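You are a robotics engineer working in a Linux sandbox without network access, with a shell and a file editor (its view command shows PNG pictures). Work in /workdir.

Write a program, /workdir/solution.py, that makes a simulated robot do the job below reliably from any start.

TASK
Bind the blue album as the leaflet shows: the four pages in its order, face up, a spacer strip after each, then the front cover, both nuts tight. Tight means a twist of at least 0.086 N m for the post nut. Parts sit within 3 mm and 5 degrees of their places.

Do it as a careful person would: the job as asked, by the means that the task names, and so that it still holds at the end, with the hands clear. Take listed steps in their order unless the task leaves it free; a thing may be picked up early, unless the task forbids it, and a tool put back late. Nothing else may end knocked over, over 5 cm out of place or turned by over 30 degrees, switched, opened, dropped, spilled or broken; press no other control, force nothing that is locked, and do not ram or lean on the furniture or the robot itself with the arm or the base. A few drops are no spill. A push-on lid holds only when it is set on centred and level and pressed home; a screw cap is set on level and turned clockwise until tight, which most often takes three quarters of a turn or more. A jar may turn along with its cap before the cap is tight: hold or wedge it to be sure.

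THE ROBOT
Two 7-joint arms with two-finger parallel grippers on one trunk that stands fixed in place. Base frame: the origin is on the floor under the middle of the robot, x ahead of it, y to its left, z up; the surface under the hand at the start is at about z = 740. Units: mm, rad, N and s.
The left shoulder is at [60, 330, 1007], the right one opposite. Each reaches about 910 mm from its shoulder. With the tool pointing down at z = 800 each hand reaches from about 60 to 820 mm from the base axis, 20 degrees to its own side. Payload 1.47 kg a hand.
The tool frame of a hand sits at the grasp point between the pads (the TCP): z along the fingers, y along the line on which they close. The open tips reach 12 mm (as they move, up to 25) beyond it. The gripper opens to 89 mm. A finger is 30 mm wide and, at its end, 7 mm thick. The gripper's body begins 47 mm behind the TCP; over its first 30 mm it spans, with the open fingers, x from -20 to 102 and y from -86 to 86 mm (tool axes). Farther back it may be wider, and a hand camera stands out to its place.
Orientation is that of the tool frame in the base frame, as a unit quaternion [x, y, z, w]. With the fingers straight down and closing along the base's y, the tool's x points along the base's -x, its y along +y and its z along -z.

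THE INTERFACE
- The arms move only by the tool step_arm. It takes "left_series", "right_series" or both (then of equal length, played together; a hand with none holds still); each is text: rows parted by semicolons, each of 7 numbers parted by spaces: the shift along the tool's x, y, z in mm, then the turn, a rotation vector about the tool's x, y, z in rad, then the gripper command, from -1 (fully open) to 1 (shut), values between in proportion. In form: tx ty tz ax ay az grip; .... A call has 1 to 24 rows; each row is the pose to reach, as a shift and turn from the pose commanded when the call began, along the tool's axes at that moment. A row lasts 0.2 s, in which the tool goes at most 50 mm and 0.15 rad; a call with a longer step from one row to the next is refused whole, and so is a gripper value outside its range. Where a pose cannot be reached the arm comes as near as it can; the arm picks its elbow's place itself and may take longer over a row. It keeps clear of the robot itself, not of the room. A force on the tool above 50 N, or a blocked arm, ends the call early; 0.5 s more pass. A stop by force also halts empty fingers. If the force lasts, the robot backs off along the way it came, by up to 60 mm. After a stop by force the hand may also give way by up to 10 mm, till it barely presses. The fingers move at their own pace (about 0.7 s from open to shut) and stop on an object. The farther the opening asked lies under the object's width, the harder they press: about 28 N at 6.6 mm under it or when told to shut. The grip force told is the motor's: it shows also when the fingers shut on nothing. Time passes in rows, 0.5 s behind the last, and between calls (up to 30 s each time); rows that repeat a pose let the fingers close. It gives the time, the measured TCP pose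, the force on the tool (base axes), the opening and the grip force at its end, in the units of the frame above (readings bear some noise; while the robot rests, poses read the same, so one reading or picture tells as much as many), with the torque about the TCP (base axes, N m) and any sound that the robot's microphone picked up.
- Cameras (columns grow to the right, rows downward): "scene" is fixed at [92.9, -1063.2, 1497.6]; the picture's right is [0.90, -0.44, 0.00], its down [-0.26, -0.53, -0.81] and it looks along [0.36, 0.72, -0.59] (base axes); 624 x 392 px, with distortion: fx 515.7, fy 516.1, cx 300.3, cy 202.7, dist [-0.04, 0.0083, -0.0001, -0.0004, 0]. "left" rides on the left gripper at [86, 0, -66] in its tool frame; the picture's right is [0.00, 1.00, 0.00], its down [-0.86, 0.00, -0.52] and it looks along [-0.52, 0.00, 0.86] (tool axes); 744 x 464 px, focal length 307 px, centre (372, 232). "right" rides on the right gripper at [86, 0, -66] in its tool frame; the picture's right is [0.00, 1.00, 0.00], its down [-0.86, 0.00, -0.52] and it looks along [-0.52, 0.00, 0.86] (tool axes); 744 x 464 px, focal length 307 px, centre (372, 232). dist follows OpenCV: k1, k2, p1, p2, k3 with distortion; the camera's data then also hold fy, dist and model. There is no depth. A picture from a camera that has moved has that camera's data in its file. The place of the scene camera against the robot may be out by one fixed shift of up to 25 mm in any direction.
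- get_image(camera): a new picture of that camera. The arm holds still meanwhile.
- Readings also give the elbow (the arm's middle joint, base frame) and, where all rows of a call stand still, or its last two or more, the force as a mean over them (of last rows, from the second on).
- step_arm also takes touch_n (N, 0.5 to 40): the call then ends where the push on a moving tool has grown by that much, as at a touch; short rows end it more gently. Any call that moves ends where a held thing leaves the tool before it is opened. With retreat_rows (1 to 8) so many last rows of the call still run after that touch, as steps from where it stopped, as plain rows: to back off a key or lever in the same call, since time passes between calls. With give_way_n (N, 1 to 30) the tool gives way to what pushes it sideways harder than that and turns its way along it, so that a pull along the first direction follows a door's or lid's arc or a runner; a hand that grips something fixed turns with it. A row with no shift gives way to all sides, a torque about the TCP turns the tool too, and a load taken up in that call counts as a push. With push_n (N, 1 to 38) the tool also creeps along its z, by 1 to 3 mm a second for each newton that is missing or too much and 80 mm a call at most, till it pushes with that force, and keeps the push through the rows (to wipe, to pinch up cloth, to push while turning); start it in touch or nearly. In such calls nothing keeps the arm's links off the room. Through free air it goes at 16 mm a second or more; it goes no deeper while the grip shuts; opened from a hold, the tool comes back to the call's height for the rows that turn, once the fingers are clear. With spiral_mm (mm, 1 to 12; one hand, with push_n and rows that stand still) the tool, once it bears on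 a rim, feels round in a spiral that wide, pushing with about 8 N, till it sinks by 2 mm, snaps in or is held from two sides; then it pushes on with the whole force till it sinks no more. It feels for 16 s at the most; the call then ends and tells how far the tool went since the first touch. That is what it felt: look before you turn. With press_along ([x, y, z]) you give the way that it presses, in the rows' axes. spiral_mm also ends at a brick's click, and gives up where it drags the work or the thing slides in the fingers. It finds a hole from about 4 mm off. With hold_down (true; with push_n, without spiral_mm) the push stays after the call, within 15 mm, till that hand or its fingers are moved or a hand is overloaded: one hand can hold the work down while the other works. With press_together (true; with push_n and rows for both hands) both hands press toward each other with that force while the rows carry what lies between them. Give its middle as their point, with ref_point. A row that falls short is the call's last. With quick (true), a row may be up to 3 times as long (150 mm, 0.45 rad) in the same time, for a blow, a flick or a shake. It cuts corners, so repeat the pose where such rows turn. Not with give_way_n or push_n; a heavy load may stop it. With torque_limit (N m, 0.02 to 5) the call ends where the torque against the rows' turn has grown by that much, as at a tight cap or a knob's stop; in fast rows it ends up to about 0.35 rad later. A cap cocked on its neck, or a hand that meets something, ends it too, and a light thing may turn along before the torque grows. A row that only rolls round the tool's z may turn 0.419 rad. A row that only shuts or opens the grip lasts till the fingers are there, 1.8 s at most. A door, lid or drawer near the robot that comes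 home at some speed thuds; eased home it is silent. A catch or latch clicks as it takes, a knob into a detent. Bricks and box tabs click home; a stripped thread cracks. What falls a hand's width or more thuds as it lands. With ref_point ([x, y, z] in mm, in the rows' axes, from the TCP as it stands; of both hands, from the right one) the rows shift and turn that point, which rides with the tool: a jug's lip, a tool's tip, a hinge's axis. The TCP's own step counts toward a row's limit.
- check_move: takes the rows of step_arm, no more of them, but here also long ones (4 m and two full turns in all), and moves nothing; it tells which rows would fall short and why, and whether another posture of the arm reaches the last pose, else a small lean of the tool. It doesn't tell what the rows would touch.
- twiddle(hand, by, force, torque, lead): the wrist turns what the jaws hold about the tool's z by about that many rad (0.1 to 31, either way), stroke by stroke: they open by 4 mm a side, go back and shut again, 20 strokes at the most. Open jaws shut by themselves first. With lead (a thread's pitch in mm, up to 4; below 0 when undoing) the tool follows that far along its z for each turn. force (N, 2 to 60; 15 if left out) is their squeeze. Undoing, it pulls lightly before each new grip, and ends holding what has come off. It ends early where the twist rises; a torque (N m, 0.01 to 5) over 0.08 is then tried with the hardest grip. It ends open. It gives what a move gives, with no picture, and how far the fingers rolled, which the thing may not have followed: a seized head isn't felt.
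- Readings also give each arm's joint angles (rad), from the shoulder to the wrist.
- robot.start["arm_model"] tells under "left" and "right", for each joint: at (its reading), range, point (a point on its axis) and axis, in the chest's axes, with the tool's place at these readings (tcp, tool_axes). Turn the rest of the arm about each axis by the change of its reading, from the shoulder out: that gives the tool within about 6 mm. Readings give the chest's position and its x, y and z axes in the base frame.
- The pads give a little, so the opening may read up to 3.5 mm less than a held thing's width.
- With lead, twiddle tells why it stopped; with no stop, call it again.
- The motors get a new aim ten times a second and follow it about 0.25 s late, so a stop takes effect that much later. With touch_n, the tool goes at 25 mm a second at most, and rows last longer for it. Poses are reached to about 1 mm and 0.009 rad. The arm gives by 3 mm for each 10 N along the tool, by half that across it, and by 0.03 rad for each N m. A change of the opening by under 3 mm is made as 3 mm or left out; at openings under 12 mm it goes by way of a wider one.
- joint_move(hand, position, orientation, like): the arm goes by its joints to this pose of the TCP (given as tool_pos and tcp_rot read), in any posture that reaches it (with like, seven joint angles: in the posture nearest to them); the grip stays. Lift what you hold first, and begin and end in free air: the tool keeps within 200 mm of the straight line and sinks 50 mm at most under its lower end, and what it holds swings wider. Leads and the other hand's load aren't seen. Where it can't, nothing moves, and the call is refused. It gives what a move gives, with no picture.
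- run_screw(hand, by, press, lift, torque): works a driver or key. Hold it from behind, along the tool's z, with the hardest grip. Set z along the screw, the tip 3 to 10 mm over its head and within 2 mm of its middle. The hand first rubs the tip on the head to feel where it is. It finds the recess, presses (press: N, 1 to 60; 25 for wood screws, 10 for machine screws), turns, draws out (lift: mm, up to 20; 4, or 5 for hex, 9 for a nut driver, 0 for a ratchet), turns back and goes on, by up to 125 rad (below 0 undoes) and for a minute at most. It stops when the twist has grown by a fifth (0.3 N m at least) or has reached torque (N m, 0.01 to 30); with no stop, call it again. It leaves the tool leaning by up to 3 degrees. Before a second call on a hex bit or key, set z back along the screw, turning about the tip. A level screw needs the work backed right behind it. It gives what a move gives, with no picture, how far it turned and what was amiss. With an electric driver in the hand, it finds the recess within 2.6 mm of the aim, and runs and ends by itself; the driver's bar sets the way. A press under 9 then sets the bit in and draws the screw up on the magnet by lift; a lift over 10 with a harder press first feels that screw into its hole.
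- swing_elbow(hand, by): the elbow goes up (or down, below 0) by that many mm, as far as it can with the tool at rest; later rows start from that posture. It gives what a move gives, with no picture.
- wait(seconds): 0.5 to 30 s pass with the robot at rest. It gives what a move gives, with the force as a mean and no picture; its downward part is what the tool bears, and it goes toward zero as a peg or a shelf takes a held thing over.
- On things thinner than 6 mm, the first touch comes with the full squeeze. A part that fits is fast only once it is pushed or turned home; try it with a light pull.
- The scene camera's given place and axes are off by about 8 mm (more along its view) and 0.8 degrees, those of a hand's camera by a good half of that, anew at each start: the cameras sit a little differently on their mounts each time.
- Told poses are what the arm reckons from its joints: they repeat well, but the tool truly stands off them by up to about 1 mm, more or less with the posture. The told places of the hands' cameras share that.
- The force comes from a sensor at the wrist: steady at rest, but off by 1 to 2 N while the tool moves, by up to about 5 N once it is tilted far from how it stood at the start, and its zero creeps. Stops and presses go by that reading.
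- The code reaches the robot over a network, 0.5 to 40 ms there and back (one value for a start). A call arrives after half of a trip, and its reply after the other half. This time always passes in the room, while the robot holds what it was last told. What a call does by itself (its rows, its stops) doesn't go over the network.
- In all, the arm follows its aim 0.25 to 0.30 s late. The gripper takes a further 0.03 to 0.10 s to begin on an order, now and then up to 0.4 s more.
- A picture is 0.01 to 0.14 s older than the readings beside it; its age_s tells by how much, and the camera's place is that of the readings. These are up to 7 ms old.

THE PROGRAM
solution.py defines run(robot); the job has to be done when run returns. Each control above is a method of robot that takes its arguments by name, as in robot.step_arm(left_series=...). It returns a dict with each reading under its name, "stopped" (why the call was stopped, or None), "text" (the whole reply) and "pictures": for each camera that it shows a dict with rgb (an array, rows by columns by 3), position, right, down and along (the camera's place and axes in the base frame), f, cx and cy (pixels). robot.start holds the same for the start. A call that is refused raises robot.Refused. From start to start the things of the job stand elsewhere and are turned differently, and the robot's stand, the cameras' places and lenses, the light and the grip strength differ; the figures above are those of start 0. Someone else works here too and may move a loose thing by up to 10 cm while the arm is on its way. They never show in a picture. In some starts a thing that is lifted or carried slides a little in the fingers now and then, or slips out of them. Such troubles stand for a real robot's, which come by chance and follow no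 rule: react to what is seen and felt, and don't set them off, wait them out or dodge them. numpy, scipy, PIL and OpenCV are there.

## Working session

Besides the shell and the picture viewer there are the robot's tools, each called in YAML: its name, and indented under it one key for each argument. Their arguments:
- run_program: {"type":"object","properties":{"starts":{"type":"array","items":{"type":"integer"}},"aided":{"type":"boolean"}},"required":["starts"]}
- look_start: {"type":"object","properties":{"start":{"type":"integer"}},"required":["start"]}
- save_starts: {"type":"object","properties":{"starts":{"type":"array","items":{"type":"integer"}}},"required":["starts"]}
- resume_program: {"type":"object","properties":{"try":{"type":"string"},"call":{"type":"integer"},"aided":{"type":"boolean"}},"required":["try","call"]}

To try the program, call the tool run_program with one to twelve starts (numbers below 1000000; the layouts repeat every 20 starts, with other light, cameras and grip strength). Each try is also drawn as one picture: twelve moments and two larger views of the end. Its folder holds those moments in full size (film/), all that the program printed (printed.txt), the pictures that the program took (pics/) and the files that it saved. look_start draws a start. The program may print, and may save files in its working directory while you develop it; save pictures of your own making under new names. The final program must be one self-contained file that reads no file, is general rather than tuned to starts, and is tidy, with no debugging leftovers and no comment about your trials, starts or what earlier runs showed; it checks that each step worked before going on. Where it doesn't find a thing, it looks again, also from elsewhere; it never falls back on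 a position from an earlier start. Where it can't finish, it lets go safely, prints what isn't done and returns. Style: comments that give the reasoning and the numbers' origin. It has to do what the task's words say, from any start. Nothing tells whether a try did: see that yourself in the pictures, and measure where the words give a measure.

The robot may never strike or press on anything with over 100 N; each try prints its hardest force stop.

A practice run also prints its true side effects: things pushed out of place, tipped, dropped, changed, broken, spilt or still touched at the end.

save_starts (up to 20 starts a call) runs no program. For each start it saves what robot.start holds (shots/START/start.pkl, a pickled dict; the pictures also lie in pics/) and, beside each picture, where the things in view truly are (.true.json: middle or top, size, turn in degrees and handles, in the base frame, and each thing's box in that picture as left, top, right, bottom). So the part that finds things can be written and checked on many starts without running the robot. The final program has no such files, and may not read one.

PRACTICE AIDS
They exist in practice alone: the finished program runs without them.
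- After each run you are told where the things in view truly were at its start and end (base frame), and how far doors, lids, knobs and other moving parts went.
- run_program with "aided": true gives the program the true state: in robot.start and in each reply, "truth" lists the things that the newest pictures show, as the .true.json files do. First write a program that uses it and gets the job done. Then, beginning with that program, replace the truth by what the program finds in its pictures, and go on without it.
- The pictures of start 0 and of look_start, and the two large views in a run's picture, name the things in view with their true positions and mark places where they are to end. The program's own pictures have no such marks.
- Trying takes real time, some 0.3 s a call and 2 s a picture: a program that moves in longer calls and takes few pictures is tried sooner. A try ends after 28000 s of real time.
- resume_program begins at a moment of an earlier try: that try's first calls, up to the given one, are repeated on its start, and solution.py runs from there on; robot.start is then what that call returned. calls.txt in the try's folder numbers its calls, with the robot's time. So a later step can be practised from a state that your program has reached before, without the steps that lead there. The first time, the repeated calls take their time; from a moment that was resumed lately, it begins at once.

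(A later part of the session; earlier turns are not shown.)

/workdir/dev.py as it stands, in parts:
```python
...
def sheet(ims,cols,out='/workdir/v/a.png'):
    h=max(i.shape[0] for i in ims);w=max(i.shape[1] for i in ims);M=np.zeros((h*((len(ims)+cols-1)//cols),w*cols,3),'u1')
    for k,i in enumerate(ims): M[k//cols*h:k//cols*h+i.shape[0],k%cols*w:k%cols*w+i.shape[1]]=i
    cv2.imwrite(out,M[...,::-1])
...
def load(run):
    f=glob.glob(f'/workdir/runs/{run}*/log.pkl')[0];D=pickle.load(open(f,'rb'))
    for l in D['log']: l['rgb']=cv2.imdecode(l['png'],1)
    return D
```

```bash
cd /workdir; for s in 100 101 102 103; do echo == $s; grep -E 'NOTE|FALLEN|seen|FETCH|TRAVEL|REFUSED|STOP' runs/020_start$s/dbg.txt | awk '/chaos/{f=1} f' | grep -v 'as much' | cut -c1-190 | head -60; done
```

```text
== 100
[79 p24 118s] NOTE chaos drop spacer strip 12 21 -50.42 -137.97 93.14 y1.00 t0.12
[86 p26 129s] FALLEN spacer strip [584.19  18.52 840.84]
[88 p27 132s] seen []
[88 p27 132s] seen []
[90 p28 150s] seen [('wood', '667.76 0.77 799.48 y92.04 t22.41')]
[90 p28 150s] seen [('wood', '668.25 -5.76 797.90 y92.82 t24.86')]
[92 p29 167s] seen [('wood', '673.01 -14.24 772.40 y95.53 t32.83'), ('wood', '664.76 28.91 787.94 y94.67 t31.82')]
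[92 p29 167s] seen []
[92 p29 167s] FETCH spacer strip right 668.25 -5.76 797.90 y-87.18 t24.86 hold 0.00 0.00 16.50 y0.00 t0.00
[96 p31 188s] seen [('black', '592.55 -196.72 752.46 y-1.98 t0.35'), ('yellow', '593.28 232.70 752.19 y-2.94 t0.02')]
[96 p31 188s] FETCH spacer strip left 664.76 28.91 787.94 y94.67 t31.82 hold -20.00 0.00 16.50 y0.00 t0.00
[101 p33 205s] seen [('yellow', '593.90 233.91 752.74 y-3.04 t0.10'), ('wood', '590.45 295.95 758.97 y1.93 t0.07')]
[101 p33 205s] FETCH spacer strip right 673.01 -14.24 772.40 y95.53 t32.83 hold 20.00 0.00 16.50 y0.00 t0.00
[109 p35 235s] seen [('black', '592.69 -196.73 752.57 y-2.00 t0.39'), ('yellow', '593.26 232.77 751.96 y-2.88 t0.05')]
[109 p35 235s] FETCH spacer strip left 590.45 295.95 758.97 y1.93 t0.07 hold 0.00 0.00 16.50 y0.00 t0.00
[133 p40 276s] FETCH yellow page left 593.26 232.77 751.96 y-2.88 t0.05 hold 0.00 -82.00 25.50 y0.00 t0.00
[142 p42 287s] STOP step_arm stopped in row 7 (left hand): the held thing left the tool; the commanded pose is now the measured one
[148 p44 295s] FALLEN yellow page [589.89 166.76 838.35]
[150 p45 298s] seen [('yellow', '595.11 232.22 752.56 y-2.71 t0.19')]
[150 p45 298s] FETCH yellow page left 595.11 232.22 752.56 y-2.71 t0.19 hold 0.00 -82.00 25.50 y0.00 t0.00
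[172 p50 334s] FETCH spacer strip right 589.19 -394.52 757.89 y-2.88 t0.17 hold 0.00 0.00 16.50 y0.00 t0.00
[196 p55 372s] FETCH black page right 592.69 -196.73 752.57 y-2.00 t0.39 hold 0.00 -82.00 25.50 y0.00 t0.00
[216 p60 398s] FETCH spacer strip left 435.38 295.79 758.80 y-2.03 t0.13 hold 0.00 0.00 16.50 y0.00 t0.00
[239 p65 429s] FETCH teal page left 431.73 233.59 752.64 y2.91 t0.28 hold 0.00 -82.00 25.50 y0.00 t0.00
[260 p70 456s] FETCH spacer strip left 452.40 295.10 759.01 y-2.10 t0.13 hold 0.00 0.00 16.50 y0.00 t0.00
[264 p72 462s] seen [('steel', '497.27 64.63 766.01 y0.00 t0.03')]
[266 p73 468s] seen [('blue', '424.38 18.87 753.57 y-2.04 t0.27'), ('steel', '497.41 64.54 766.15 y-0.00 t0.03')]
[269 p74 476s] seen [('blue', '423.69 18.45 752.83 y-1.99 t0.01'), ('steel', '496.71 -163.81 765.14 y-0.00 t0.04'), ('wood', '532.29 -133.27 758.18 y0.39 t0.67')]
[269 p74 476s] FETCH spacer strip right 532.29 -133.27 758.18 y0.39 t0.67 hold -7.07 0.00 19.37 y0.00 t14.00
[282 p77 494s] seen [('wood', '529.15 -137.11 762.10 y0.69 t1.35')]
[282 p77 494s] FETCH spacer strip right 529.15 -137.11 762.10 y0.69 t1.35 hold -3.33 0.00 18.14 y0.00 t7.00
[292 p80 508s] seen [('wood', '529.15 -136.94 763.38 y0.66 t1.86')]
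[292 p80 508s] FETCH spacer strip right 529.15 -136.94 763.38 y0.66 t1.86 hold -7.07 0.00 19.37 y0.00 t14.00
[307 p83 527s] seen [('wood', '529.23 -137.13 762.78 y0.66 t1.56')]
[307 p83 527s] FETCH spacer strip right 529.23 -137.13 762.78 y0.66 t1.56 hold -7.07 0.00 19.37 y0.00 t14.00
[317 p86 540s] seen [('wood', '529.80 -137.00 760.16 y0.93 t8.45')]
[317 p86 540s] FETCH spacer strip right 529.80 -137.00 760.16 y0.93 t8.45 hold -3.33 0.00 18.14 y0.00 t7.00
[328 p89 556s] seen [('wood', '529.08 -136.83 763.55 y0.70 t1.77')]
[328 p89 556s] FETCH spacer strip right 529.08 -136.83 763.55 y0.70 t1.77 hold -7.07 0.00 19.37 y0.00 t14.00
[340 p92 571s] seen [('wood', '529.15 -136.55 763.61 y0.59 t2.07')]
[340 p92 571s] FETCH spacer strip right 529.15 -136.55 763.61 y0.59 t2.07 hold -7.07 0.00 19.37 y0.00 t14.00
[351 p95 586s] seen [('wood', '528.88 -137.30 766.08 y0.86 t2.85')]
[351 p95 586s] FETCH spacer strip right 528.88 -137.30 766.08 y-179.14 t2.85 hold 12.93 0.00 19.37 y0.00 t14.00
[367 p98 615s] seen [('wood', '529.17 -137.01 762.65 y0.59 t1.76')]
[367 p98 615s] FETCH spacer strip right 529.17 -137.01 762.65 y0.59 t1.76 hold -7.07 0.00 19.37 y0.00 t14.00
[383 p101 634s] seen [('wood', '529.67 -136.83 761.10 y0.77 t2.13')]
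[383 p101 634s] FETCH spacer strip right 529.67 -136.83 761.10 y0.77 t2.13 hold -3.33 0.00 18.14 y0.00 t7.00
[394 p104 649s] seen [('wood', '529.62 -137.07 762.02 y0.75 t1.86')]
[394 p104 649s] FETCH spacer strip right 529.62 -137.07 762.02 y0.75 t1.86 hold -7.07 0.00 19.37 y0.00 t14.00
[405 p107 664s] seen [('wood', '528.61 -137.15 765.64 y0.92 t1.35')]
== 101
[206 p54 314s] NOTE chaos drop teal page 3 7 -20.76 8.63 87.15 y1.35 t0.04
[213 p56 323s] FALLEN teal page [586.13 -48.55 837.13]
[215 p57 326s] seen []
[215 p57 326s] seen [('teal', '540.75 29.58 820.24 y4.65 t15.01')]
[215 p57 326s] FETCH teal page left 540.75 29.58 820.24 y4.65 t15.01 hold 0.00 -82.00 25.50 y0.00 t0.00
[222 p59 360s] NOTE draw clear [  0.   -14.12]
[235 p62 375s] FETCH spacer strip left 588.99 295.34 758.49 y2.12 t0.56 hold 0.00 0.00 16.50 y0.00 t0.00
[248 p64 390s] NOTE chaos drop spacer strip 11 15 0.42 23.11 92.82 y0.16 t0.03
[249 p64 391s] STOP step_arm stopped in row 5 (left hand): the held thing left the tool; the commanded pose is now the measured one
[249 p64 391s] TRAVEL stopped in row 5 (left hand): the held thing left the tool; the commanded pose is now the measured one 590.00 226.60 863.70 y1.49 t0.11 585.86 18.65 860.47 y-0.05 t0.26
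[255 p66 399s] FALLEN spacer strip [589.7  226.21 846.51]
[257 p67 401s] seen [('wood', '589.57 264.41 756.29 y1.47 t7.45'), ('wood', '585.36 261.45 775.42 y1.45 t23.45')]
[257 p67 401s] FETCH spacer strip left 585.36 261.45 775.42 y1.45 t23.45 hold 0.00 0.00 16.50 y0.00 t0.00
[269 p70 420s] seen [('wood', '588.58 275.32 760.79 y3.66 t2.73')]
[269 p70 420s] FETCH spacer strip left 588.58 275.32 760.79 y3.66 t2.73 hold 0.00 0.00 16.50 y0.00 t0.00
[291 p75 451s] FETCH front cover left 424.47 17.99 752.46 y-2.06 t0.13 hold 0.00 -82.00 25.50 y0.00 t0.00
[300 p77 462s] NOTE chaos drop front cover 4 10 -68.39 0.02 84.78 y-0.85 t0.21
[307 p79 471s] FALLEN front cover [585.62 -49.77 838.58]
[309 p80 474s] seen []
[309 p80 474s] seen []
[311 p81 503s] seen []
[311 p81 503s] seen []
[313 p82 530s] seen []
[313 p82 530s] seen []
[315 p83 558s] seen [('steel', '496.99 65.22 765.91 y-0.00 t0.04')]
[318 p84 566s] seen [('steel', '497.03 -164.74 764.97 y-0.00 t0.03')]
[321 p85 574s] seen [('steel', '498.85 65.32 765.71 y0.00 t0.02')]
[324 p86 582s] seen [('steel', '498.38 -165.14 764.98 y-0.00 t0.04')]
[327 p87 591s] seen [('steel', '497.28 -160.67 765.63 y0.00 t0.01'), ('steel', '497.19 63.31 765.73 y0.00 t0.01')]
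[330 p88 601s] seen [('steel', '497.93 -163.02 764.99 y-0.00 t0.03'), ('steel', '498.04 61.99 764.88 y-0.00 t0.04')]
[333 p89 611s] seen [('steel', '498.40 63.99 765.67 y0.00 t0.00')]
[336 p90 621s] seen [('steel', '498.49 -164.08 765.01 y-0.00 t0.01')]
[339 p91 629s] seen [('steel', '495.30 66.37 765.95 y-0.00 t0.05')]
[342 p92 636s] seen [('steel', '496.58 -164.81 764.85 y-0.00 t0.03')]
[345 p93 645s] seen [('steel', '495.72 -159.97 765.76 y0.00 t0.03'), ('steel', '495.68 63.63 765.94 y-0.00 t0.03')]
[348 p94 654s] seen [('steel', '496.70 -163.10 764.88 y-0.00 t0.03'), ('steel', '497.17 61.91 764.83 y-0.00 t0.04')]
[351 p95 664s] seen [('steel', '498.33 62.89 765.64 y0.00 t0.01')]
[354 p96 676s] seen [('steel', '498.63 -163.44 764.54 y0.00 t0.01')]
[357 p97 687s] seen []
[360 p98 699s] seen []
== 102
[91 p29 146s] NOTE chaos drop spacer strip 9 20 2.12 -194.46 93.65 y-1.42 t0.05
[98 p31 157s] FALLEN spacer strip [535.92  17.2  843.05]
[100 p32 160s] seen []
[100 p32 160s] seen []
[102 p33 179s] seen []
[102 p33 179s] seen []
[104 p34 196s] seen []
[104 p34 196s] seen []
[104 p34 196s] FETCH spacer strip right 398.29 -408.50 758.23 y-10.08 t0.51 hold 0.00 0.00 16.50 y0.00 t0.00
[127 p39 242s] FETCH yellow page left 543.14 233.22 752.15 y-3.00 t0.21 hold 0.00 -82.00 25.50 y0.00 t0.00
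[148 p44 271s] FETCH spacer strip left 384.67 294.75 758.57 y-1.75 t0.62 hold 0.00 0.00 16.50 y0.00 t0.00
[168 p49 299s] FETCH black page right 542.14 -197.92 751.37 y-1.72 t0.40 hold 0.00 -82.00 25.50 y0.00 t0.00
[173 p51 306s] seen [('steel', '448.44 -165.03 765.57 y-0.00 t0.03'), ('wood', '538.01 -191.33 758.88 y-1.60 t0.52')]
[176 p52 315s] seen [('teal', '381.55 232.91 751.86 y3.03 t0.29'), ('blue', '374.30 18.21 753.06 y-1.90 t0.26'), ('steel', '446.73 64.45 765.99 y-0.00 t0.03'), ('wood', '539.04 294.72 758.88
[179 p53 323s] seen [('blue', '373.80 17.06 752.80 y-1.98 t0.17'), ('wood', '539.31 -190.76 758.56 y-1.38 t0.46'), ('steel', '446.55 -165.27 765.53 y-0.00 t0.03')]
[182 p54 332s] seen [('teal', '381.12 232.87 753.00 y3.10 t0.59'), ('wood', '539.15 295.01 758.97 y2.11 t0.42'), ('steel', '447.48 63.93 765.77 y0.00 t0.04')]
[185 p55 340s] seen [('steel', '447.82 -165.90 765.64 y-0.00 t0.04'), ('wood', '538.08 -190.34 758.56 y-1.82 t0.61')]
[188 p56 350s] seen [('teal', '381.01 232.94 752.00 y3.05 t0.10'), ('blue', '373.85 17.81 753.24 y-1.85 t0.85'), ('black', '541.26 -195.52 752.96 y-1.86 t0.59'), ('steel', '447.06 -161.57 76
[188 p56 350s] FETCH black page right 541.26 -195.52 752.96 y-1.86 t0.59 hold 0.00 -82.00 25.50 y0.00 t0.00
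[211 p61 385s] FETCH spacer strip left 538.68 294.30 758.71 y2.18 t0.41 hold 0.00 0.00 16.50 y0.00 t0.00
[231 p66 413s] FETCH teal page left 381.01 232.94 752.00 y3.05 t0.10 hold 0.00 -82.00 25.50 y0.00 t0.00
[254 p71 441s] FETCH spacer strip right 538.08 -190.34 758.56 y-1.82 t0.61 hold 0.00 0.00 16.50 y0.00 t0.00
[259 p73 449s] seen [('steel', '448.37 -164.78 765.56 y-0.00 t0.01')]
[262 p74 458s] seen [('blue', '374.12 18.24 753.26 y-1.94 t0.32'), ('steel', '446.61 64.27 765.95 y-0.00 t0.03')]
[265 p75 466s] seen [('blue', '374.00 17.12 752.63 y-1.99 t0.22'), ('steel', '446.78 -165.24 765.50 y-0.00 t0.03')]
[268 p76 474s] seen [('steel', '447.70 63.94 765.70 y0.00 t0.04')]
[271 p77 482s] seen [('steel', '447.80 -166.02 765.53 y-0.00 t0.04')]
[274 p78 491s] seen [('blue', '373.97 17.77 753.65 y-2.00 t0.77'), ('steel', '447.08 -161.96 765.79 y0.00 t0.03'), ('steel', '446.53 62.63 766.07 y-0.00 t0.02')]
[277 p79 502s] seen [('blue', '374.08 17.46 752.27 y-1.87 t0.13'), ('steel', '447.34 -163.17 765.45 y-0.00 t0.02'), ('steel', '446.88 60.68 765.61 y-0.00 t0.04')]
[280 p80 511s] seen [('steel', '447.92 63.35 765.82 y0.00 t0.01')]
[283 p81 520s] seen [('steel', '448.15 -164.67 765.59 y-0.00 t0.01')]
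[286 p82 529s] seen [('steel', '445.74 65.38 766.03 y-0.00 t0.04')]
[289 p83 537s] seen [('steel', '445.22 -166.04 765.39 y-0.00 t0.03')]
[292 p84 546s] seen [('blue', '373.85 17.99 753.78 y-1.70 t0.93'), ('steel', '445.39 63.13 766.03 y-0.00 t0.04'), ('steel', '445.99 -161.27 765.90 y-0.00 t0.03'), ('wood', '554.59 32.48 758.
[292 p84 546s] FETCH spacer strip left 554.59 32.48 758.99 y-178.95 t0.61 hold -27.07 0.00 19.37 y0.00 t14.00
[299 p86 567s] seen []
[299 p86 567s] FETCH spacer strip left 530.99 31.98 758.88 y1.10 t0.11 hold -23.33 0.00 18.14 y0.00 t7.00
[303 p88 575s] seen [('steel', '447.83 62.67 765.89 y-0.00 t0.01'), ('steel', '447.86 -162.41 765.73 y0.00 t0.04')]
[305 p89 582s] seen [('blue', '374.06 18.21 753.04 y-1.95 t0.33'), ('steel', '446.63 64.43 766.03 y-0.00 t0.03')]
[308 p90 591s] seen [('blue', '373.77 16.84 752.53 y-2.04 t0.16'), ('steel', '446.19 -165.52 765.55 y-0.00 t0.03')]
[311 p91 599s] seen [('steel', '447.59 63.94 765.77 y0.00 t0.03')]
[314 p92 606s] seen [('steel', '447.92 -165.86 765.66 y-0.00 t0.05')]
[317 p93 615s] seen [('blue', '374.53 17.73 753.27 y-2.13 t0.78'), ('steel', '447.28 -161.95 765.79 y0.00 t0.02'), ('steel', '446.79 62.56 766.08 y-0.00 t0.02')]
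[320 p94 625s] seen [('blue', '374.10 17.37 752.20 y-1.94 t0.15'), ('steel', '447.18 -163.28 765.49 y-0.00 t0.02'), ('steel', '446.88 60.72 765.54 y-0.00 t0.04')]
[323 p95 635s] seen [('steel', '447.84 63.26 765.77 y0.00 t0.01')]
[326 p96 644s] seen [('steel', '448.19 -164.74 765.64 y-0.00 t0.01')]
[329 p97 652s] seen [('steel', '445.48 65.22 765.98 y-0.00 t0.05')]
[332 p98 660s] seen [('steel', '445.93 -166.22 765.47 y-0.00 t0.04')]
[335 p99 669s] seen [('blue', '374.09 17.81 753.80 y-1.86 t0.92'), ('steel', '446.21 -161.39 765.90 y0.00 t0.03'), ('steel', '445.36 62.73 766.05 y-0.00 t0.03'), ('wood', '554.47 32.04 759.0
[335 p99 669s] FETCH spacer strip left 554.47 32.04 759.03 y-179.23 t0.70 hold -27.07 0.00 19.37 y0.00 t14.00
[342 p101 690s] seen []
[342 p101 690s] FETCH spacer strip left 536.23 31.66 758.79 y1.12 t0.15 hold 0.00 0.00 16.50 y0.00 t0.00
[346 p103 698s] seen [('steel', '448.03 62.53 765.95 y-0.00 t0.00'), ('steel', '447.85 -162.55 765.72 y0.00 t0.03')]
[348 p104 704s] seen [('blue', '374.01 18.15 753.09 y-1.85 t0.26'), ('steel', '446.69 64.30 765.92 y-0.00 t0.02')]
[351 p105 712s] seen [('blue', '373.93 17.07 752.86 y-1.98 t0.15'), ('steel', '446.59 -165.32 765.53 y-0.00 t0.03')]
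[354 p106 720s] seen [('steel', '447.86 64.00 765.72 y0.00 t0.04')]
[357 p107 728s] seen [('steel', '447.88 -165.74 765.49 y-0.00 t0.04')]
[360 p108 737s] seen [('blue', '374.58 17.57 753.59 y-2.10 t0.82'), ('steel', '447.27 -162.08 765.85 y0.00 t0.03'), ('steel', '446.75 62.33 766.08 y-0.00 t0.02')]
[363 p109 748s] seen [('blue', '374.17 17.10 752.11 y-1.98 t0.19'), ('steel', '447.30 -163.41 765.39 y-0.00 t0.01'), ('steel', '446.92 60.16 765.48 y-0.00 t0.04')]
[366 p110 758s] seen [('steel', '447.84 63.29 765.79 y0.00 t0.01')]
== 103
[52 p19 82s] NOTE chaos drop pink page 4 14 -97.25 -137.18 85.75 y1.25 t0.16
[59 p21 92s] FALLEN pink page [585.87 -49.42 836.58]
[61 p22 95s] seen []
[61 p22 95s] seen []
[63 p23 122s] seen []
[63 p23 122s] seen []
[65 p24 148s] seen []
[65 p24 148s] seen []
[68 p25 179s] seen [('teal', '431.70 233.28 752.79 y2.99 t0.34'), ('yellow', '593.27 233.46 752.96 y-3.09 t0.26'), ('blue', '423.79 18.81 754.12 y-1.68 t0.20'), ('steel', '496.86 64.46 766.5
[71 p26 187s] seen [('black', '592.99 -197.05 752.86 y-1.90 t0.12'), ('blue', '424.53 18.10 753.22 y-2.07 t0.36'), ('wood', '590.55 -394.99 759.07 y177.01 t0.21'), ('wood', '435.87 -395.18 7
[74 p27 196s] seen [('yellow', '593.87 233.56 752.96 y-3.09 t0.47'), ('steel', '498.13 64.30 766.31 y0.00 t0.03'), ('wood', '589.44 295.41 759.78 y2.17 t0.16')]
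[77 p28 205s] seen [('black', '592.98 -197.09 752.80 y-1.97 t0.23'), ('wood', '590.88 -395.09 758.92 y177.02 t0.14')]
[80 p29 215s] seen [('teal', '431.36 233.36 753.31 y3.04 t0.23'), ('yellow', '593.38 233.38 753.03 y-3.06 t0.18'), ('black', '591.61 -195.14 753.47 y-1.93 t0.61'), ('blue', '424.86 18.26 753
[83 p30 225s] seen [('black', '592.99 -197.48 752.99 y-1.99 t0.05'), ('teal', '431.54 232.33 752.44 y3.09 t0.16'), ('blue', '425.14 17.80 752.63 y-2.23 t0.52'), ('yellow', '593.84 232.70 752
[86 p31 234s] seen [('yellow', '593.65 233.27 753.16 y-3.02 t0.27'), ('steel', '498.34 63.96 766.49 y-0.00 t0.01'), ('wood', '589.55 294.91 759.36 y1.97 t0.64')]
[89 p32 244s] seen [('black', '592.49 -197.06 753.40 y-1.86 t0.46'), ('wood', '590.72 -394.96 758.66 y176.89 t0.23')]
[92 p33 253s] seen [('teal', '430.64 233.34 753.35 y3.36 t0.68'), ('yellow', '591.63 233.98 753.44 y-2.94 t0.65'), ('steel', '495.69 65.99 766.56 y-0.00 t0.04'), ('wood', '587.43 295.52 759.
[95 p34 260s] seen [('black', '592.78 -197.15 753.14 y-1.73 t0.30'), ('wood', '435.44 -395.31 758.81 y3.01 t0.47'), ('wood', '590.51 -395.24 759.03 y176.97 t0.04')]
[98 p35 269s] seen [('teal', '431.20 233.09 752.83 y2.95 t0.28'), ('yellow', '592.31 232.94 753.21 y-3.11 t0.39'), ('steel', '494.82 63.14 766.65 y-0.00 t0.03'), ('wood', '434.60 294.51 759.
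[101 p36 278s] seen [('black', '592.48 -197.28 753.23 y-1.84 t0.16'), ('blue', '425.08 18.18 752.66 y-2.10 t0.24'), ('steel', '496.76 61.40 766.14 y-0.00 t0.05'), ('wood', '435.64 -395.34 75
[104 p37 289s] seen [('teal', '431.52 232.68 751.69 y3.06 t0.62'), ('yellow', '593.45 232.57 752.01 y-2.99 t0.50'), ('steel', '498.38 62.21 766.82 y-0.00 t0.02'), ('wood', '435.45 292.30 759
[107 p38 301s] seen [('black', '592.65 -197.02 753.55 y-1.95 t0.22'), ('wood', '435.74 -395.00 758.63 y3.30 t0.40'), ('wood', '590.85 -395.14 758.78 y176.69 t0.18')]
[110 p39 313s] seen [('teal', '431.55 232.66 752.75 y2.91 t0.63'), ('yellow', '593.85 232.72 753.02 y-3.09 t0.16'), ('wood', '435.57 294.44 759.31 y-2.11 t0.55'), ('wood', '589.84 294.36 759
[113 p40 325s] seen [('black', '592.93 -197.43 753.31 y-2.00 t0.48'), ('wood', '435.75 -395.38 758.46 y3.16 t0.52'), ('wood', '590.78 -395.35 758.65 y176.94 t0.23')]
```

```bash
cd /workdir; tail -22 runs/020_start107/dbg.txt | grep -v EXTRA | cut -c1-220; echo; grep -v EXTRA runs/020_start105/dbg.txt | awk '/FETCH front/{f=1} f' | cut -c1-200 | head -70
```

```text
[239 p61 409s] down -0.24 -0.88 -2.11 y0.08 t0.37 [-0.5  0.2  0.2]
[240 p61 410s] grip 30.0 0.17 -0.70 -0.91 y0.08 t0.13 [-0.6  0.   3.3]
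[243 p62 416s] in hand [0.89] -0.17 -82.44 24.71 y0.02 t0.09 was 0.17 -82.70 24.59 y0.08 t0.13
[247 p62 422s] work 0 11 8.5 -0.33 -0.22 54.54 y-0.29 t0.38 [-0.3  0.   0.4]
[248 p62 427s] work 1.0 11 10.0 0.37 0.03 52.97 y-0.29 t0.27 [-0.4  0.1 -0.6]
[249 p63 427s] in hand [0.91] -0.03 -82.20 24.70 y0.12 t0.23 was -0.17 -82.44 24.71 y0.02 t0.09
[250 p63 429s] work 0 22.5 22.8 0.00 -0.43 40.16 y-0.51 t0.48 [-0.4  0.1 -0.5]
[251 p63 430s] seat 0.8 [-0.2  0.1  0.5]
[255 p64 434s] confirm teal page 0.95 484.20 67.96 792.15 y-0.42 t0.24 True
[255 p64 434s] seated? -0.33 -0.15 -1.04 y-0.35 t0.24
[255 p64 434s] cost (np.int64(21), 20, 14, np.float64(147.5144600677772), np.float64(172.05354263877243))
[255 p64 434s] FETCH spacer strip right 484.37 147.51 787.24 y-177.53 t46.27 hold -27.07 0.00 19.37 y0.00 t14.00
[259 p65 444s] confirm spacer strip 0.53 482.37 151.64 788.49 y178.24 t34.27 False
[260 p65 447s] REFUSED step_arm row 1 steps farther than a row can; nothing moved
[260 p65 447s] END 68.626494107

[252 p65 417s] FETCH front cover left 324.50 168.76 752.28 y-2.06 t0.14 hold 0.00 -82.00 25.50 y0.00 t0.00
[254 p66 420s] confirm front cover 0.9 325.10 168.67 752.48 y-1.92 t0.60 True
[258 p67 423s] confirm front cover 0.84 325.22 168.78 752.44 y-1.90 t0.38 True
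[260 p67 427s] down 0.18 -0.26 -0.71 y0.07 t0.05 [-0.1  0.2  0.3]
[261 p67 428s] grip 30.0 0.39 -0.65 0.69 y0.07 t0.16 [0.7 0.  3. ]
[264 p68 432s] in hand [0.87] 0.52 -82.52 26.06 y0.16 t0.17 was 0.39 -82.65 26.19 y0.07 t0.16
[267 p68 437s] work 0 11 10.8 0.70 0.07 53.19 y-0.06 t0.26 [-0.3  0.1 -0.6]
[268 p69 437s] in hand [0.84] 0.47 -82.41 25.87 y0.13 t0.17 was 0.52 -82.52 26.06 y0.16 t0.17
[268 p69 437s] work 0 10.5 10.6 0.70 -0.05 53.36 y-0.03 t0.24 [-0.3  0.1 -0.6]
[269 p69 439s] seat 1.0 [-0.2  0.1 -0.1]
[273 p70 442s] confirm front cover 0.92 485.82 168.88 803.11 y0.05 t0.61 True
[273 p70 442s] seated? 0.19 0.25 -1.99 y0.04 t0.61
[275 p71 444s] confirm post nut 0.34 519.50 168.38 823.66 y0.00 t0.00 False
[275 p71 444s] cost (np.int64(0), 0, 0, np.float64(-214.8349598729444), np.float64(0.011932669323300615))
[275 p71 444s] FETCH post nut left 397.29 214.83 765.07 y0.00 t0.01 hold 0.00 0.00 9.50 y0.00 t0.00
[277 p72 447s] confirm post nut 1.0 397.66 214.10 764.95 y0.00 t0.00 True
[279 p73 448s] confirm post nut 1.0 397.30 213.64 764.89 y-0.00 t0.02 True
[285 p73 454s] down -0.30 -0.55 4.11 y-0.11 t0.43 [-0.1  0.   0.2]
[286 p73 455s] grip 24.4 -0.30 -0.55 4.11 y-0.11 t0.43 [0.  0.2 0. ]
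[287 p73 457s] NOTE chaos drop post nut 6 9 31.40 0.00 96.50 y-0.00 t0.00
[292 p74 464s] confirm post nut 0.3 518.76 166.87 823.36 y0.00 t0.00 False
[292 p74 464s] FALLEN post nut [517.07 168.94 850.29]
[294 p75 466s] seen [('steel', '496.20 207.23 762.25 y0.00 t0.01')]
[294 p75 466s] cost (np.int64(0), 0, 0, np.float64(207.226303128513), np.float64(60.0218539555911))
[294 p75 466s] FETCH post nut right 496.20 207.23 762.25 y-60.00 t0.01 hold 0.00 0.00 9.50 y0.00 t0.00
[297 p76 472s] confirm post nut 1.0 495.32 208.67 762.38 y-60.00 t0.01 True
[299 p77 474s] confirm post nut 0.9 495.18 208.97 762.08 y-60.00 t0.02 True
[301 p77 478s] down -0.24 0.04 5.82 y0.10 t0.22 [ 0.1  0.4 -0.9]
[305 p78 484s] seen [('steel', '491.41 205.97 770.42 y0.00 t0.01')]
[305 p78 484s] cost (np.int64(0), 0, 0, np.float64(-205.96642761814763), np.float64(90.01193269358677))
[305 p78 484s] FETCH post nut left 491.41 205.97 770.42 y90.00 t0.01 hold 0.00 0.00 9.50 y0.00 t0.00
[307 p78 492s] joint_move right 0 [-1.83  1.05  2.16  2.36 -0.81  1.55 -2.46]
[309 p79 495s] confirm post nut 0.69 496.48 203.92 765.15 y90.00 t0.01 True
[312 p80 498s] confirm post nut 0.02 496.50 203.80 765.15 y90.00 t0.01 False
[314 p81 502s] seen [('steel', '495.04 207.94 764.88 y0.00 t0.01')]
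[314 p81 502s] cost (np.int64(0), 0, 0, np.float64(-207.936782009581), np.float64(60.01193271875948))
[314 p81 502s] FETCH post nut left 495.04 207.94 764.88 y60.00 t0.01 hold 0.00 0.00 9.50 y0.00 t0.00
[316 p82 510s] confirm post nut 0.81 495.10 205.50 764.42 y60.00 t0.03 True
[318 p83 511s] confirm post nut 0.24 495.67 203.59 764.38 y60.00 t0.03 False
[320 p84 515s] seen [('steel', '494.99 207.80 764.82 y0.00 t0.01')]
[320 p84 515s] cost (np.int64(0), 0, 0, np.float64(-207.8001488270113), np.float64(60.0119327298938))
[320 p84 515s] FETCH post nut left 494.99 207.80 764.82 y60.00 t0.01 hold 0.00 0.00 9.50 y0.00 t0.00
[322 p85 523s] confirm post nut 0.69 495.03 204.89 764.53 y60.00 t0.02 True
[327 p86 527s] confirm post nut 0.03 495.11 204.85 764.55 y60.00 t0.03 False
[329 p87 531s] seen [('steel', '494.97 207.72 764.78 y0.00 t0.02')]
[329 p87 531s] cost (np.int64(0), 0, 0, np.float64(-207.72387694066683), np.float64(90.01193273879002))
[329 p87 531s] FETCH post nut left 494.97 207.72 764.78 y90.00 t0.02 hold 0.00 0.00 9.50 y0.00 t0.00
[331 p88 539s] confirm post nut 0.7 496.38 204.10 764.43 y90.00 t0.02 True
[336 p89 543s] confirm post nut 0.03 495.99 203.83 764.42 y90.00 t0.02 False
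[338 p90 548s] seen [('steel', '495.02 207.78 764.83 y0.00 t0.01')]
[338 p90 548s] cost (np.int64(0), 0, 0, np.float64(-207.77553431534875), np.float64(90.01193273287629))
[338 p90 548s] FETCH post nut left 495.02 207.78 764.83 y90.00 t0.01 hold 0.00 0.00 9.50 y0.00 t0.00
[340 p91 556s] confirm post nut 0.74 496.82 204.20 764.45 y90.00 t0.02 True
[344 p92 560s] confirm post nut 0.04 495.80 204.86 764.47 y90.00 t0.02 False
[346 p93 564s] seen [('steel', '495.17 207.88 764.83 y0.00 t0.02')]
[346 p93 564s] cost (np.int64(0), 0, 0, np.float64(-207.88002918100915), np.float64(90.01193272971693))
[346 p93 564s] FETCH post nut left 495.17 207.88 764.83 y90.00 t0.02 hold 0.00 0.00 9.50 y0.00 t0.00
[348 p94 572s] confirm post nut 0.74 496.34 204.08 764.44 y90.00 t0.02 True
[354 p95 578s] confirm post nut 0.03 496.56 203.84 764.44 y90.00 t0.01 False
[356 p96 582s] seen [('steel', '495.04 207.52 764.79 y0.00 t0.02')]
[356 p96 582s] cost (np.int64(0), 0, 0, np.float64(-207.52283452043127), np.float64(90.0119327358841))
[356 p96 582s] FETCH post nut left 495.04 207.52 764.79 y90.00 t0.02 hold 0.00 0.00 9.50 y0.00 t0.00
[358 p97 590s] confirm post nut 0.72 497.53 206.78 764.85 y90.00 t0.02 True
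[361 p98 593s] confirm post nut 0.2 499.39 209.78 765.00 y90.00 t0.02 False
[363 p99 597s] seen [('steel', '494.98 207.89 764.80 y0.00 t0.02')]
[363 p99 597s] cost (np.int64(0), 0, 0, np.float64(-207.8911654308588), np.float64(60.011932732723096))
[363 p99 597s] FETCH post nut left 494.98 207.89 764.80 y60.00 t0.02 hold 0.00 0.00 9.50 y0.00 t0.00
[365 p100 605s] confirm post nut 0.69 495.10 204.77 764.48 y60.00 t0.03 True
[367 p101 606s] confirm post nut 0.16 490.76 207.23 764.48 y60.00 t0.03 False
[369 p102 610s] seen [('steel', '494.93 207.70 764.77 y0.00 t0.02')]
```

View /workdir/runs/020_start105/film.png

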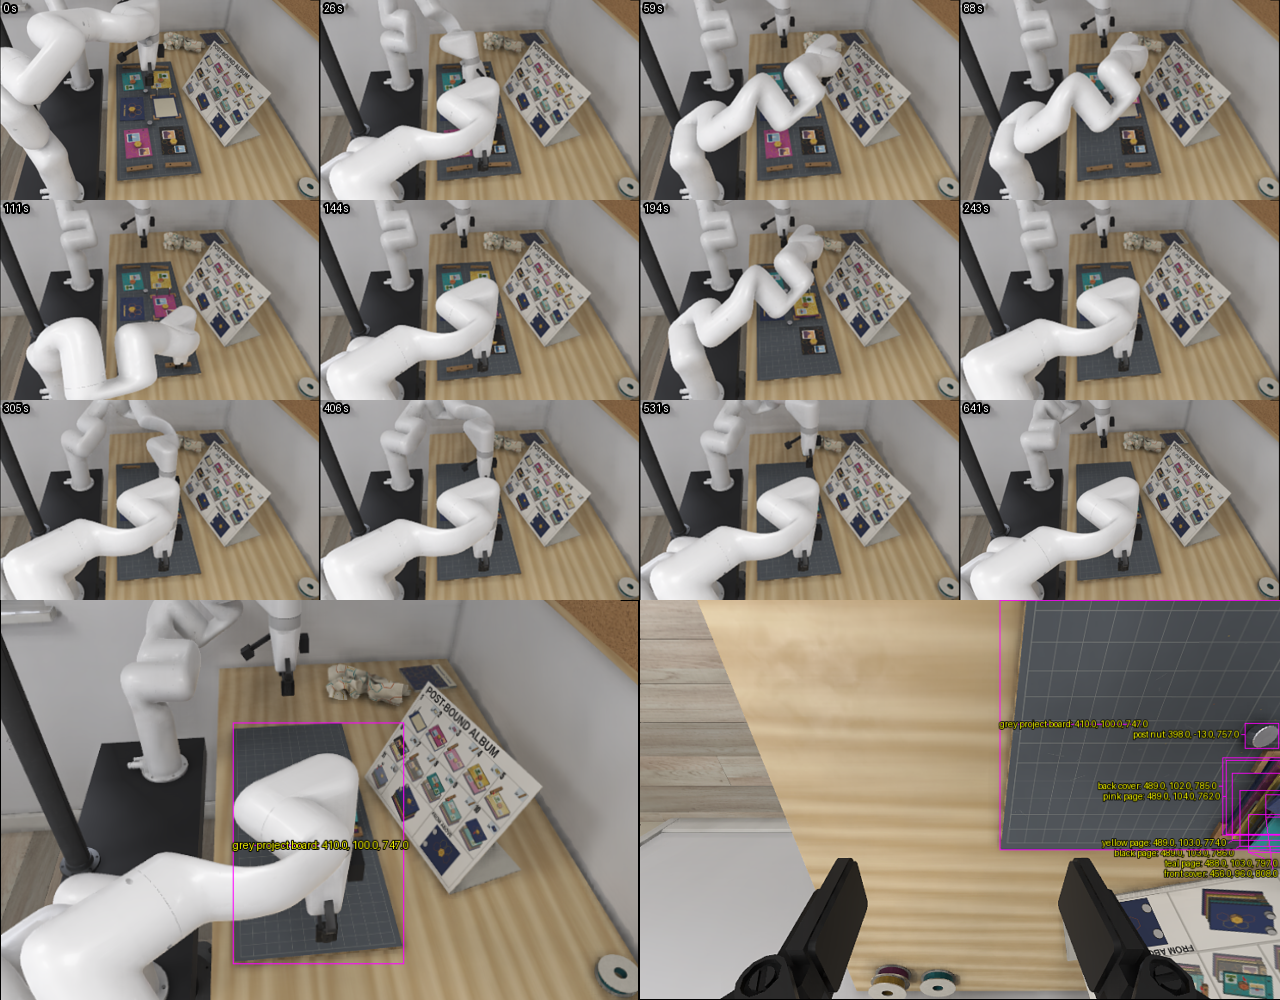

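```bash
cd /workdir; cat > v1.py <<'E'
from dev import *
D=load(sys.argv[1]);ids=[int(a) for a in sys.argv[2].split(',')]
ims=[]
for i in ids:
    im=D['log'][i]['rgb'].copy();cv2.putText(im,str(i),(5,25),0,.8,(255,255,0),2);ims.append(im)
sheet(ims,int(sys.argv[3]) if len(sys.argv)>3 else 2)
E
python3 v1.py 020_start105 75,76,77,78,79,80; grep -v EXTRA runs/020_start105/dbg.txt | tail -8 | cut -c1-200
```

```text
[373 p104 618s] confirm post nut 0.14 490.49 204.84 764.37 y60.00 t0.04 False
[375 p105 622s] seen [('steel', '494.72 207.79 764.86 y0.00 t0.01')]
[375 p105 622s] cost (np.int64(0), 0, 0, np.float64(-207.79352630549278), np.float64(60.011932719851245))
[375 p105 622s] FETCH post nut left 494.72 207.79 764.86 y60.00 t0.01 hold 0.00 0.00 9.50 y0.00 t0.00
[377 p106 630s] confirm post nut 0.77 494.88 204.71 764.44 y60.00 t0.03 True
[379 p107 631s] confirm post nut 0.14 493.61 204.87 764.46 y60.00 t0.03 False
[381 p108 635s] seen [('steel', '494.99 207.89 764.82 y0.00 t0.02')]
[382 p108 641s] END 118.451543734
```

View /workdir/v/a.png

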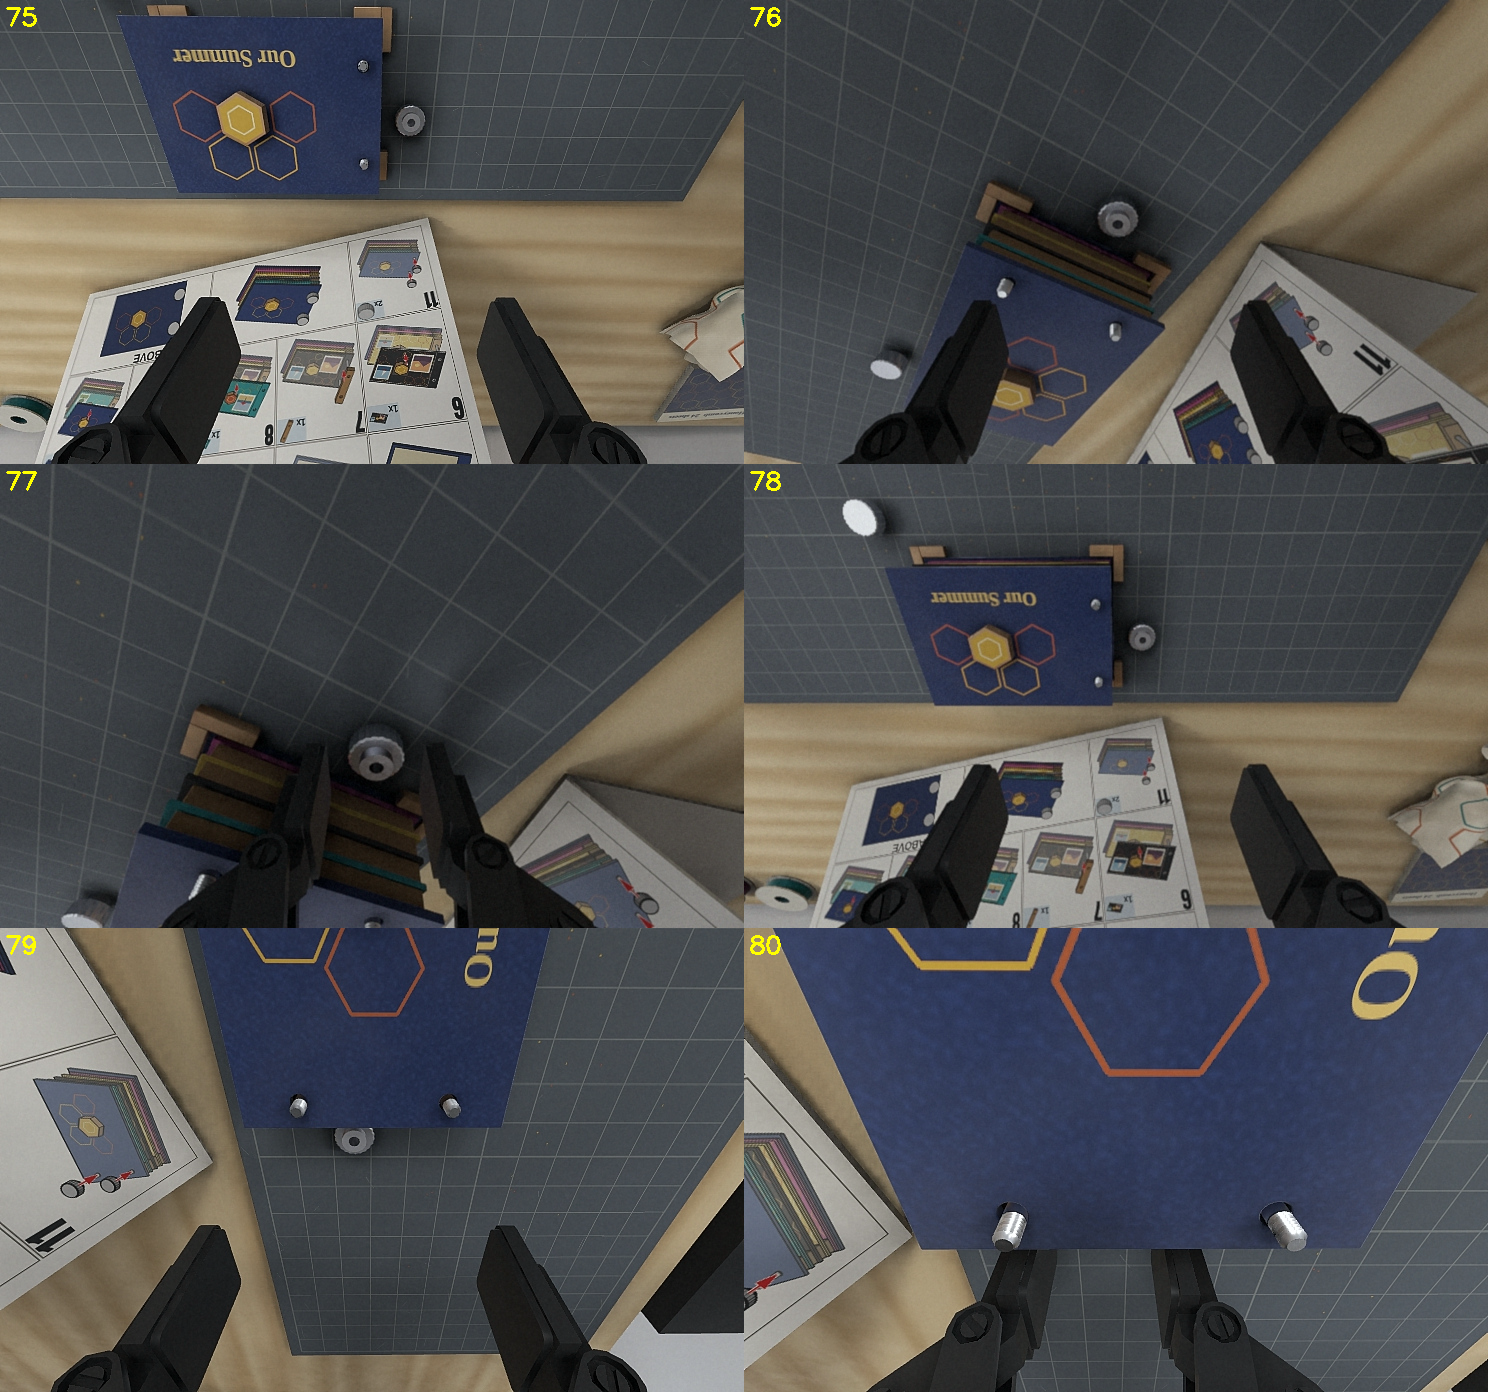

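```bash
cd /workdir; for f in runs/0*/dbg.txt; do grep -v EXTRA $f | grep -B3 'left the tool' | grep -E 'left the tool|grip|chaos|in hand' | grep -v TRAVEL | cut -c1-120 | sed "s|^|$(dirname $f | cut -c6-) |"; done; grep -h -B3 'FALLEN' runs/019*/dbg.txt | grep -v EXTRA | cut -c1-140
```

```text
017_start47 [226 p59 327s] grip 30.0 0.32 -0.87 -1.17 y0.14 t0.11 [0.  0.4 3.8]
017_start47 [227 p59 328s] STOP step_arm stopped in row 7 (left hand): the held thing left the tool; the commanded pose is now the m
017_start47 [266 p68 382s] grip 24.5 -0.25 0.49 4.14 y0.00 t0.09 [ 0.2 -0.4  0.5]
017_start47 [267 p68 385s] STOP step_arm stopped in row 7 (right hand): the held thing left the tool; the commanded pose is now the 
017_start47 [375 p89 636s] grip 23.3 0.42 0.31 4.87 y0.23 t0.35 [ 0.9 -0.4  0.8]
017_start47 [377 p89 638s] STOP step_arm stopped in row 4 (left hand): the held thing left the tool; the commanded pose is now the m
019_start53 [192 p49 282s] grip 30.0 0.10 -0.52 -0.23 y-0.11 t0.10 [ 0.2 -0.6  3.2]
019_start53 [194 p49 285s] STOP step_arm stopped in row 5 (left hand): the held thing left the tool; the commanded pose is now the m
019_start54 [131 p39 201s] grip 30.0 0.80 -0.04 -0.90 y0.02 t0.09 [-0.8  0.2  3.8]
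019_start54 [132 p39 203s] STOP step_arm stopped in row 6 (right hand): the held thing left the tool; the commanded pose is now the 
019_start58 [150 p39 237s] grip 30.0 -0.49 0.03 1.12 y0.20 t0.09 [-0.7 -0.4  3.1]
019_start58 [151 p39 238s] STOP step_arm stopped in row 6 (right hand): the held thing left the tool; the commanded pose is now the 
020_start100 [141 p42 285s] grip 30.0 0.47 -0.09 -0.91 y-0.12 t0.17 [-0.3 -1.5  2.4]
020_start100 [142 p42 287s] STOP step_arm stopped in row 7 (left hand): the held thing left the tool; the commanded pose is now the m
020_start101 [187 p49 281s] grip 30.0 0.31 0.10 -0.10 y-0.18 t0.26 [-0.5  0.3  2.6]
020_start101 [189 p49 285s] STOP step_arm stopped in row 12 (left hand): the held thing left the tool; the commanded pose is now the 
020_start101 [247 p64 388s] grip 18.1 0.39 0.42 0.68 y-0.09 t0.26 [ 0.1 -0.1  1.4]
020_start101 [248 p64 390s] NOTE chaos drop spacer strip 11 15 0.42 23.11 92.82 y0.16 t0.03
020_start101 [249 p64 391s] STOP step_arm stopped in row 5 (left hand): the held thing left the tool; the commanded pose is now the m
020_start102 [50 p19 80s] grip 29.9 0.42 0.91 0.03 y0.25 t0.14 [-0.9  1.   4.5]
020_start102 [52 p19 85s] STOP step_arm stopped in row 14 (right hand): the held thing left the tool; the commanded pose is now the m
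[194 p49 285s] TRAVEL stopped in row 5 (left hand): the held thing left the tool; the commanded pose is now the measured one 426.30 142.40 8
[198 p50 290s] confirm teal page 0.38 532.16 65.96 789.42 y-0.08 t0.55 False
[198 p50 290s] FALLEN teal page [425.35 157.97 837.98]
--
[136 p40 208s] confirm black page 0.35 484.46 166.90 783.70 y0.04 t1.21 True
[136 p40 208s] FALLEN black page [ 490.34 -114.9   830.32]
--
[155 p40 243s] confirm black page 0.38 483.29 118.20 779.37 y0.33 t0.36 True
[155 p40 243s] FALLEN black page [ 490.21 -163.68  826.73]
--
[324 p75 634s] confirm post nut 0.24 504.86 66.84 824.12 y-0.00 t0.00 False
[324 p75 634s] FALLEN post nut [445.89 110.85 766.12]
```

```bash
cd /workdir; for s in 104 106 107; do echo == $s; grep -E 'NOTE|FALLEN|TRAVEL|REFUSED|STOP' runs/020_start$s/dbg.txt | grep -v 'twist' | cut -c1-170 | head -24; done; grep -A12 'chaos' runs/020_start107/dbg.txt | grep -v EXTRA | cut -c1-200 | head -60
```

```text
== 104
[51 p19 84s] NOTE chaos drop pink page 7 14 -55.78 -78.09 84.22 y0.65 t0.06
[58 p21 95s] FALLEN pink page [636.39  50.29 835.59]
[197 p51 372s] NOTE chaos drop spacer strip 7 16 -69.17 127.85 94.11 y-0.91 t0.08
[204 p53 383s] FALLEN spacer strip [634.71 118.42 842.5 ]
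[249 p67 497s] NOTE chaos drop teal page 10 14 -13.93 19.53 85.28 y0.27 t0.01
[256 p69 507s] FALLEN teal page [634.74  50.71 836.91]
[272 p74 603s] NOTE draw clear [ 0.   -4.83]
== 106
[51 p19 82s] NOTE chaos drop pink page 6 14 -69.28 -97.74 84.63 y0.91 t0.08
[58 p21 93s] FALLEN pink page [535.39   1.53 835.38]
[220 p56 396s] NOTE chaos drop teal page 7 14 -55.99 78.33 84.77 y1.12 t0.02
[227 p58 405s] FALLEN teal page [535.96   1.37 835.91]
[309 p79 583s] NOTE chaos drop post nut 5 12 -21.65 -80.21 96.50 y-0.01 t0.01
[314 p80 590s] FALLEN post nut [567.53  67.88 849.79]
[365 p90 813s] NOTE chaos drop post nut 3 6 -32.60 -0.00 96.50 y0.00 t0.00
[370 p91 820s] FALLEN post nut [502.72  68.44 849.85]
[398 p95 894s] STOP twiddle the grip shut on nothing
[402 p96 901s] FALLEN post nut [503.57  68.7  821.66]
== 107
[71 p24 113s] NOTE chaos drop spacer strip 8 20 11.28 -217.25 91.95 y9.64 t0.15
[78 p26 125s] FALLEN spacer strip [486.43  67.94 839.65]
[195 p51 338s] NOTE chaos drop spacer strip 9 15 1.27 69.34 94.18 y0.53 t0.08
[202 p53 348s] FALLEN spacer strip [485.01  68.6  844.67]
[260 p65 447s] REFUSED step_arm row 1 steps farther than a row can; nothing moved
[71 p24 113s] NOTE chaos drop spacer strip 8 20 11.28 -217.25 91.95 y9.64 t0.15
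[76 p25 122s] confirm spacer strip 0.5 484.74 68.08 762.45 y0.33 t0.21 False
[78 p26 125s] confirm spacer strip 0.45 486.04 70.43 763.36 y0.42 t0.53 False
[78 p26 125s] FALLEN spacer strip [486.43  67.94 839.65]
[80 p27 128s] seen []
[80 p27 128s] seen []
[82 p28 145s] seen []
[82 p28 145s] seen []
--
[195 p51 338s] NOTE chaos drop spacer strip 9 15 1.27 69.34 94.18 y0.53 t0.08
[200 p52 345s] confirm spacer strip 0.51 483.79 69.00 790.46 y0.29 t0.06 False
[202 p53 348s] confirm spacer strip 0.42 484.76 66.59 789.40 y0.31 t0.08 False
[202 p53 348s] FALLEN spacer strip [485.01  68.6  844.67]
[204 p54 351s] seen [('wood', '488.18 157.14 755.40 y-179.92 t4.23'), ('wood', '493.28 50.38 786.45 y11.70 t9.18'), ('wood', '484.37 147.51 787.24 y2.47 t46.27')]
[204 p54 351s] cost (np.int64(0), 0, 7, np.float64(50.37872997993338), np.float64(168.86488677855937))
[204 p54 351s] FETCH spacer strip right 493.28 50.38 786.45 y-168.30 t9.18 hold -3.33 0.00 18.14 y0.00 t7.00
[208 p55 365s] confirm spacer strip 0.97 493.04 50.73 786.02 y-168.54 t7.16 True
```

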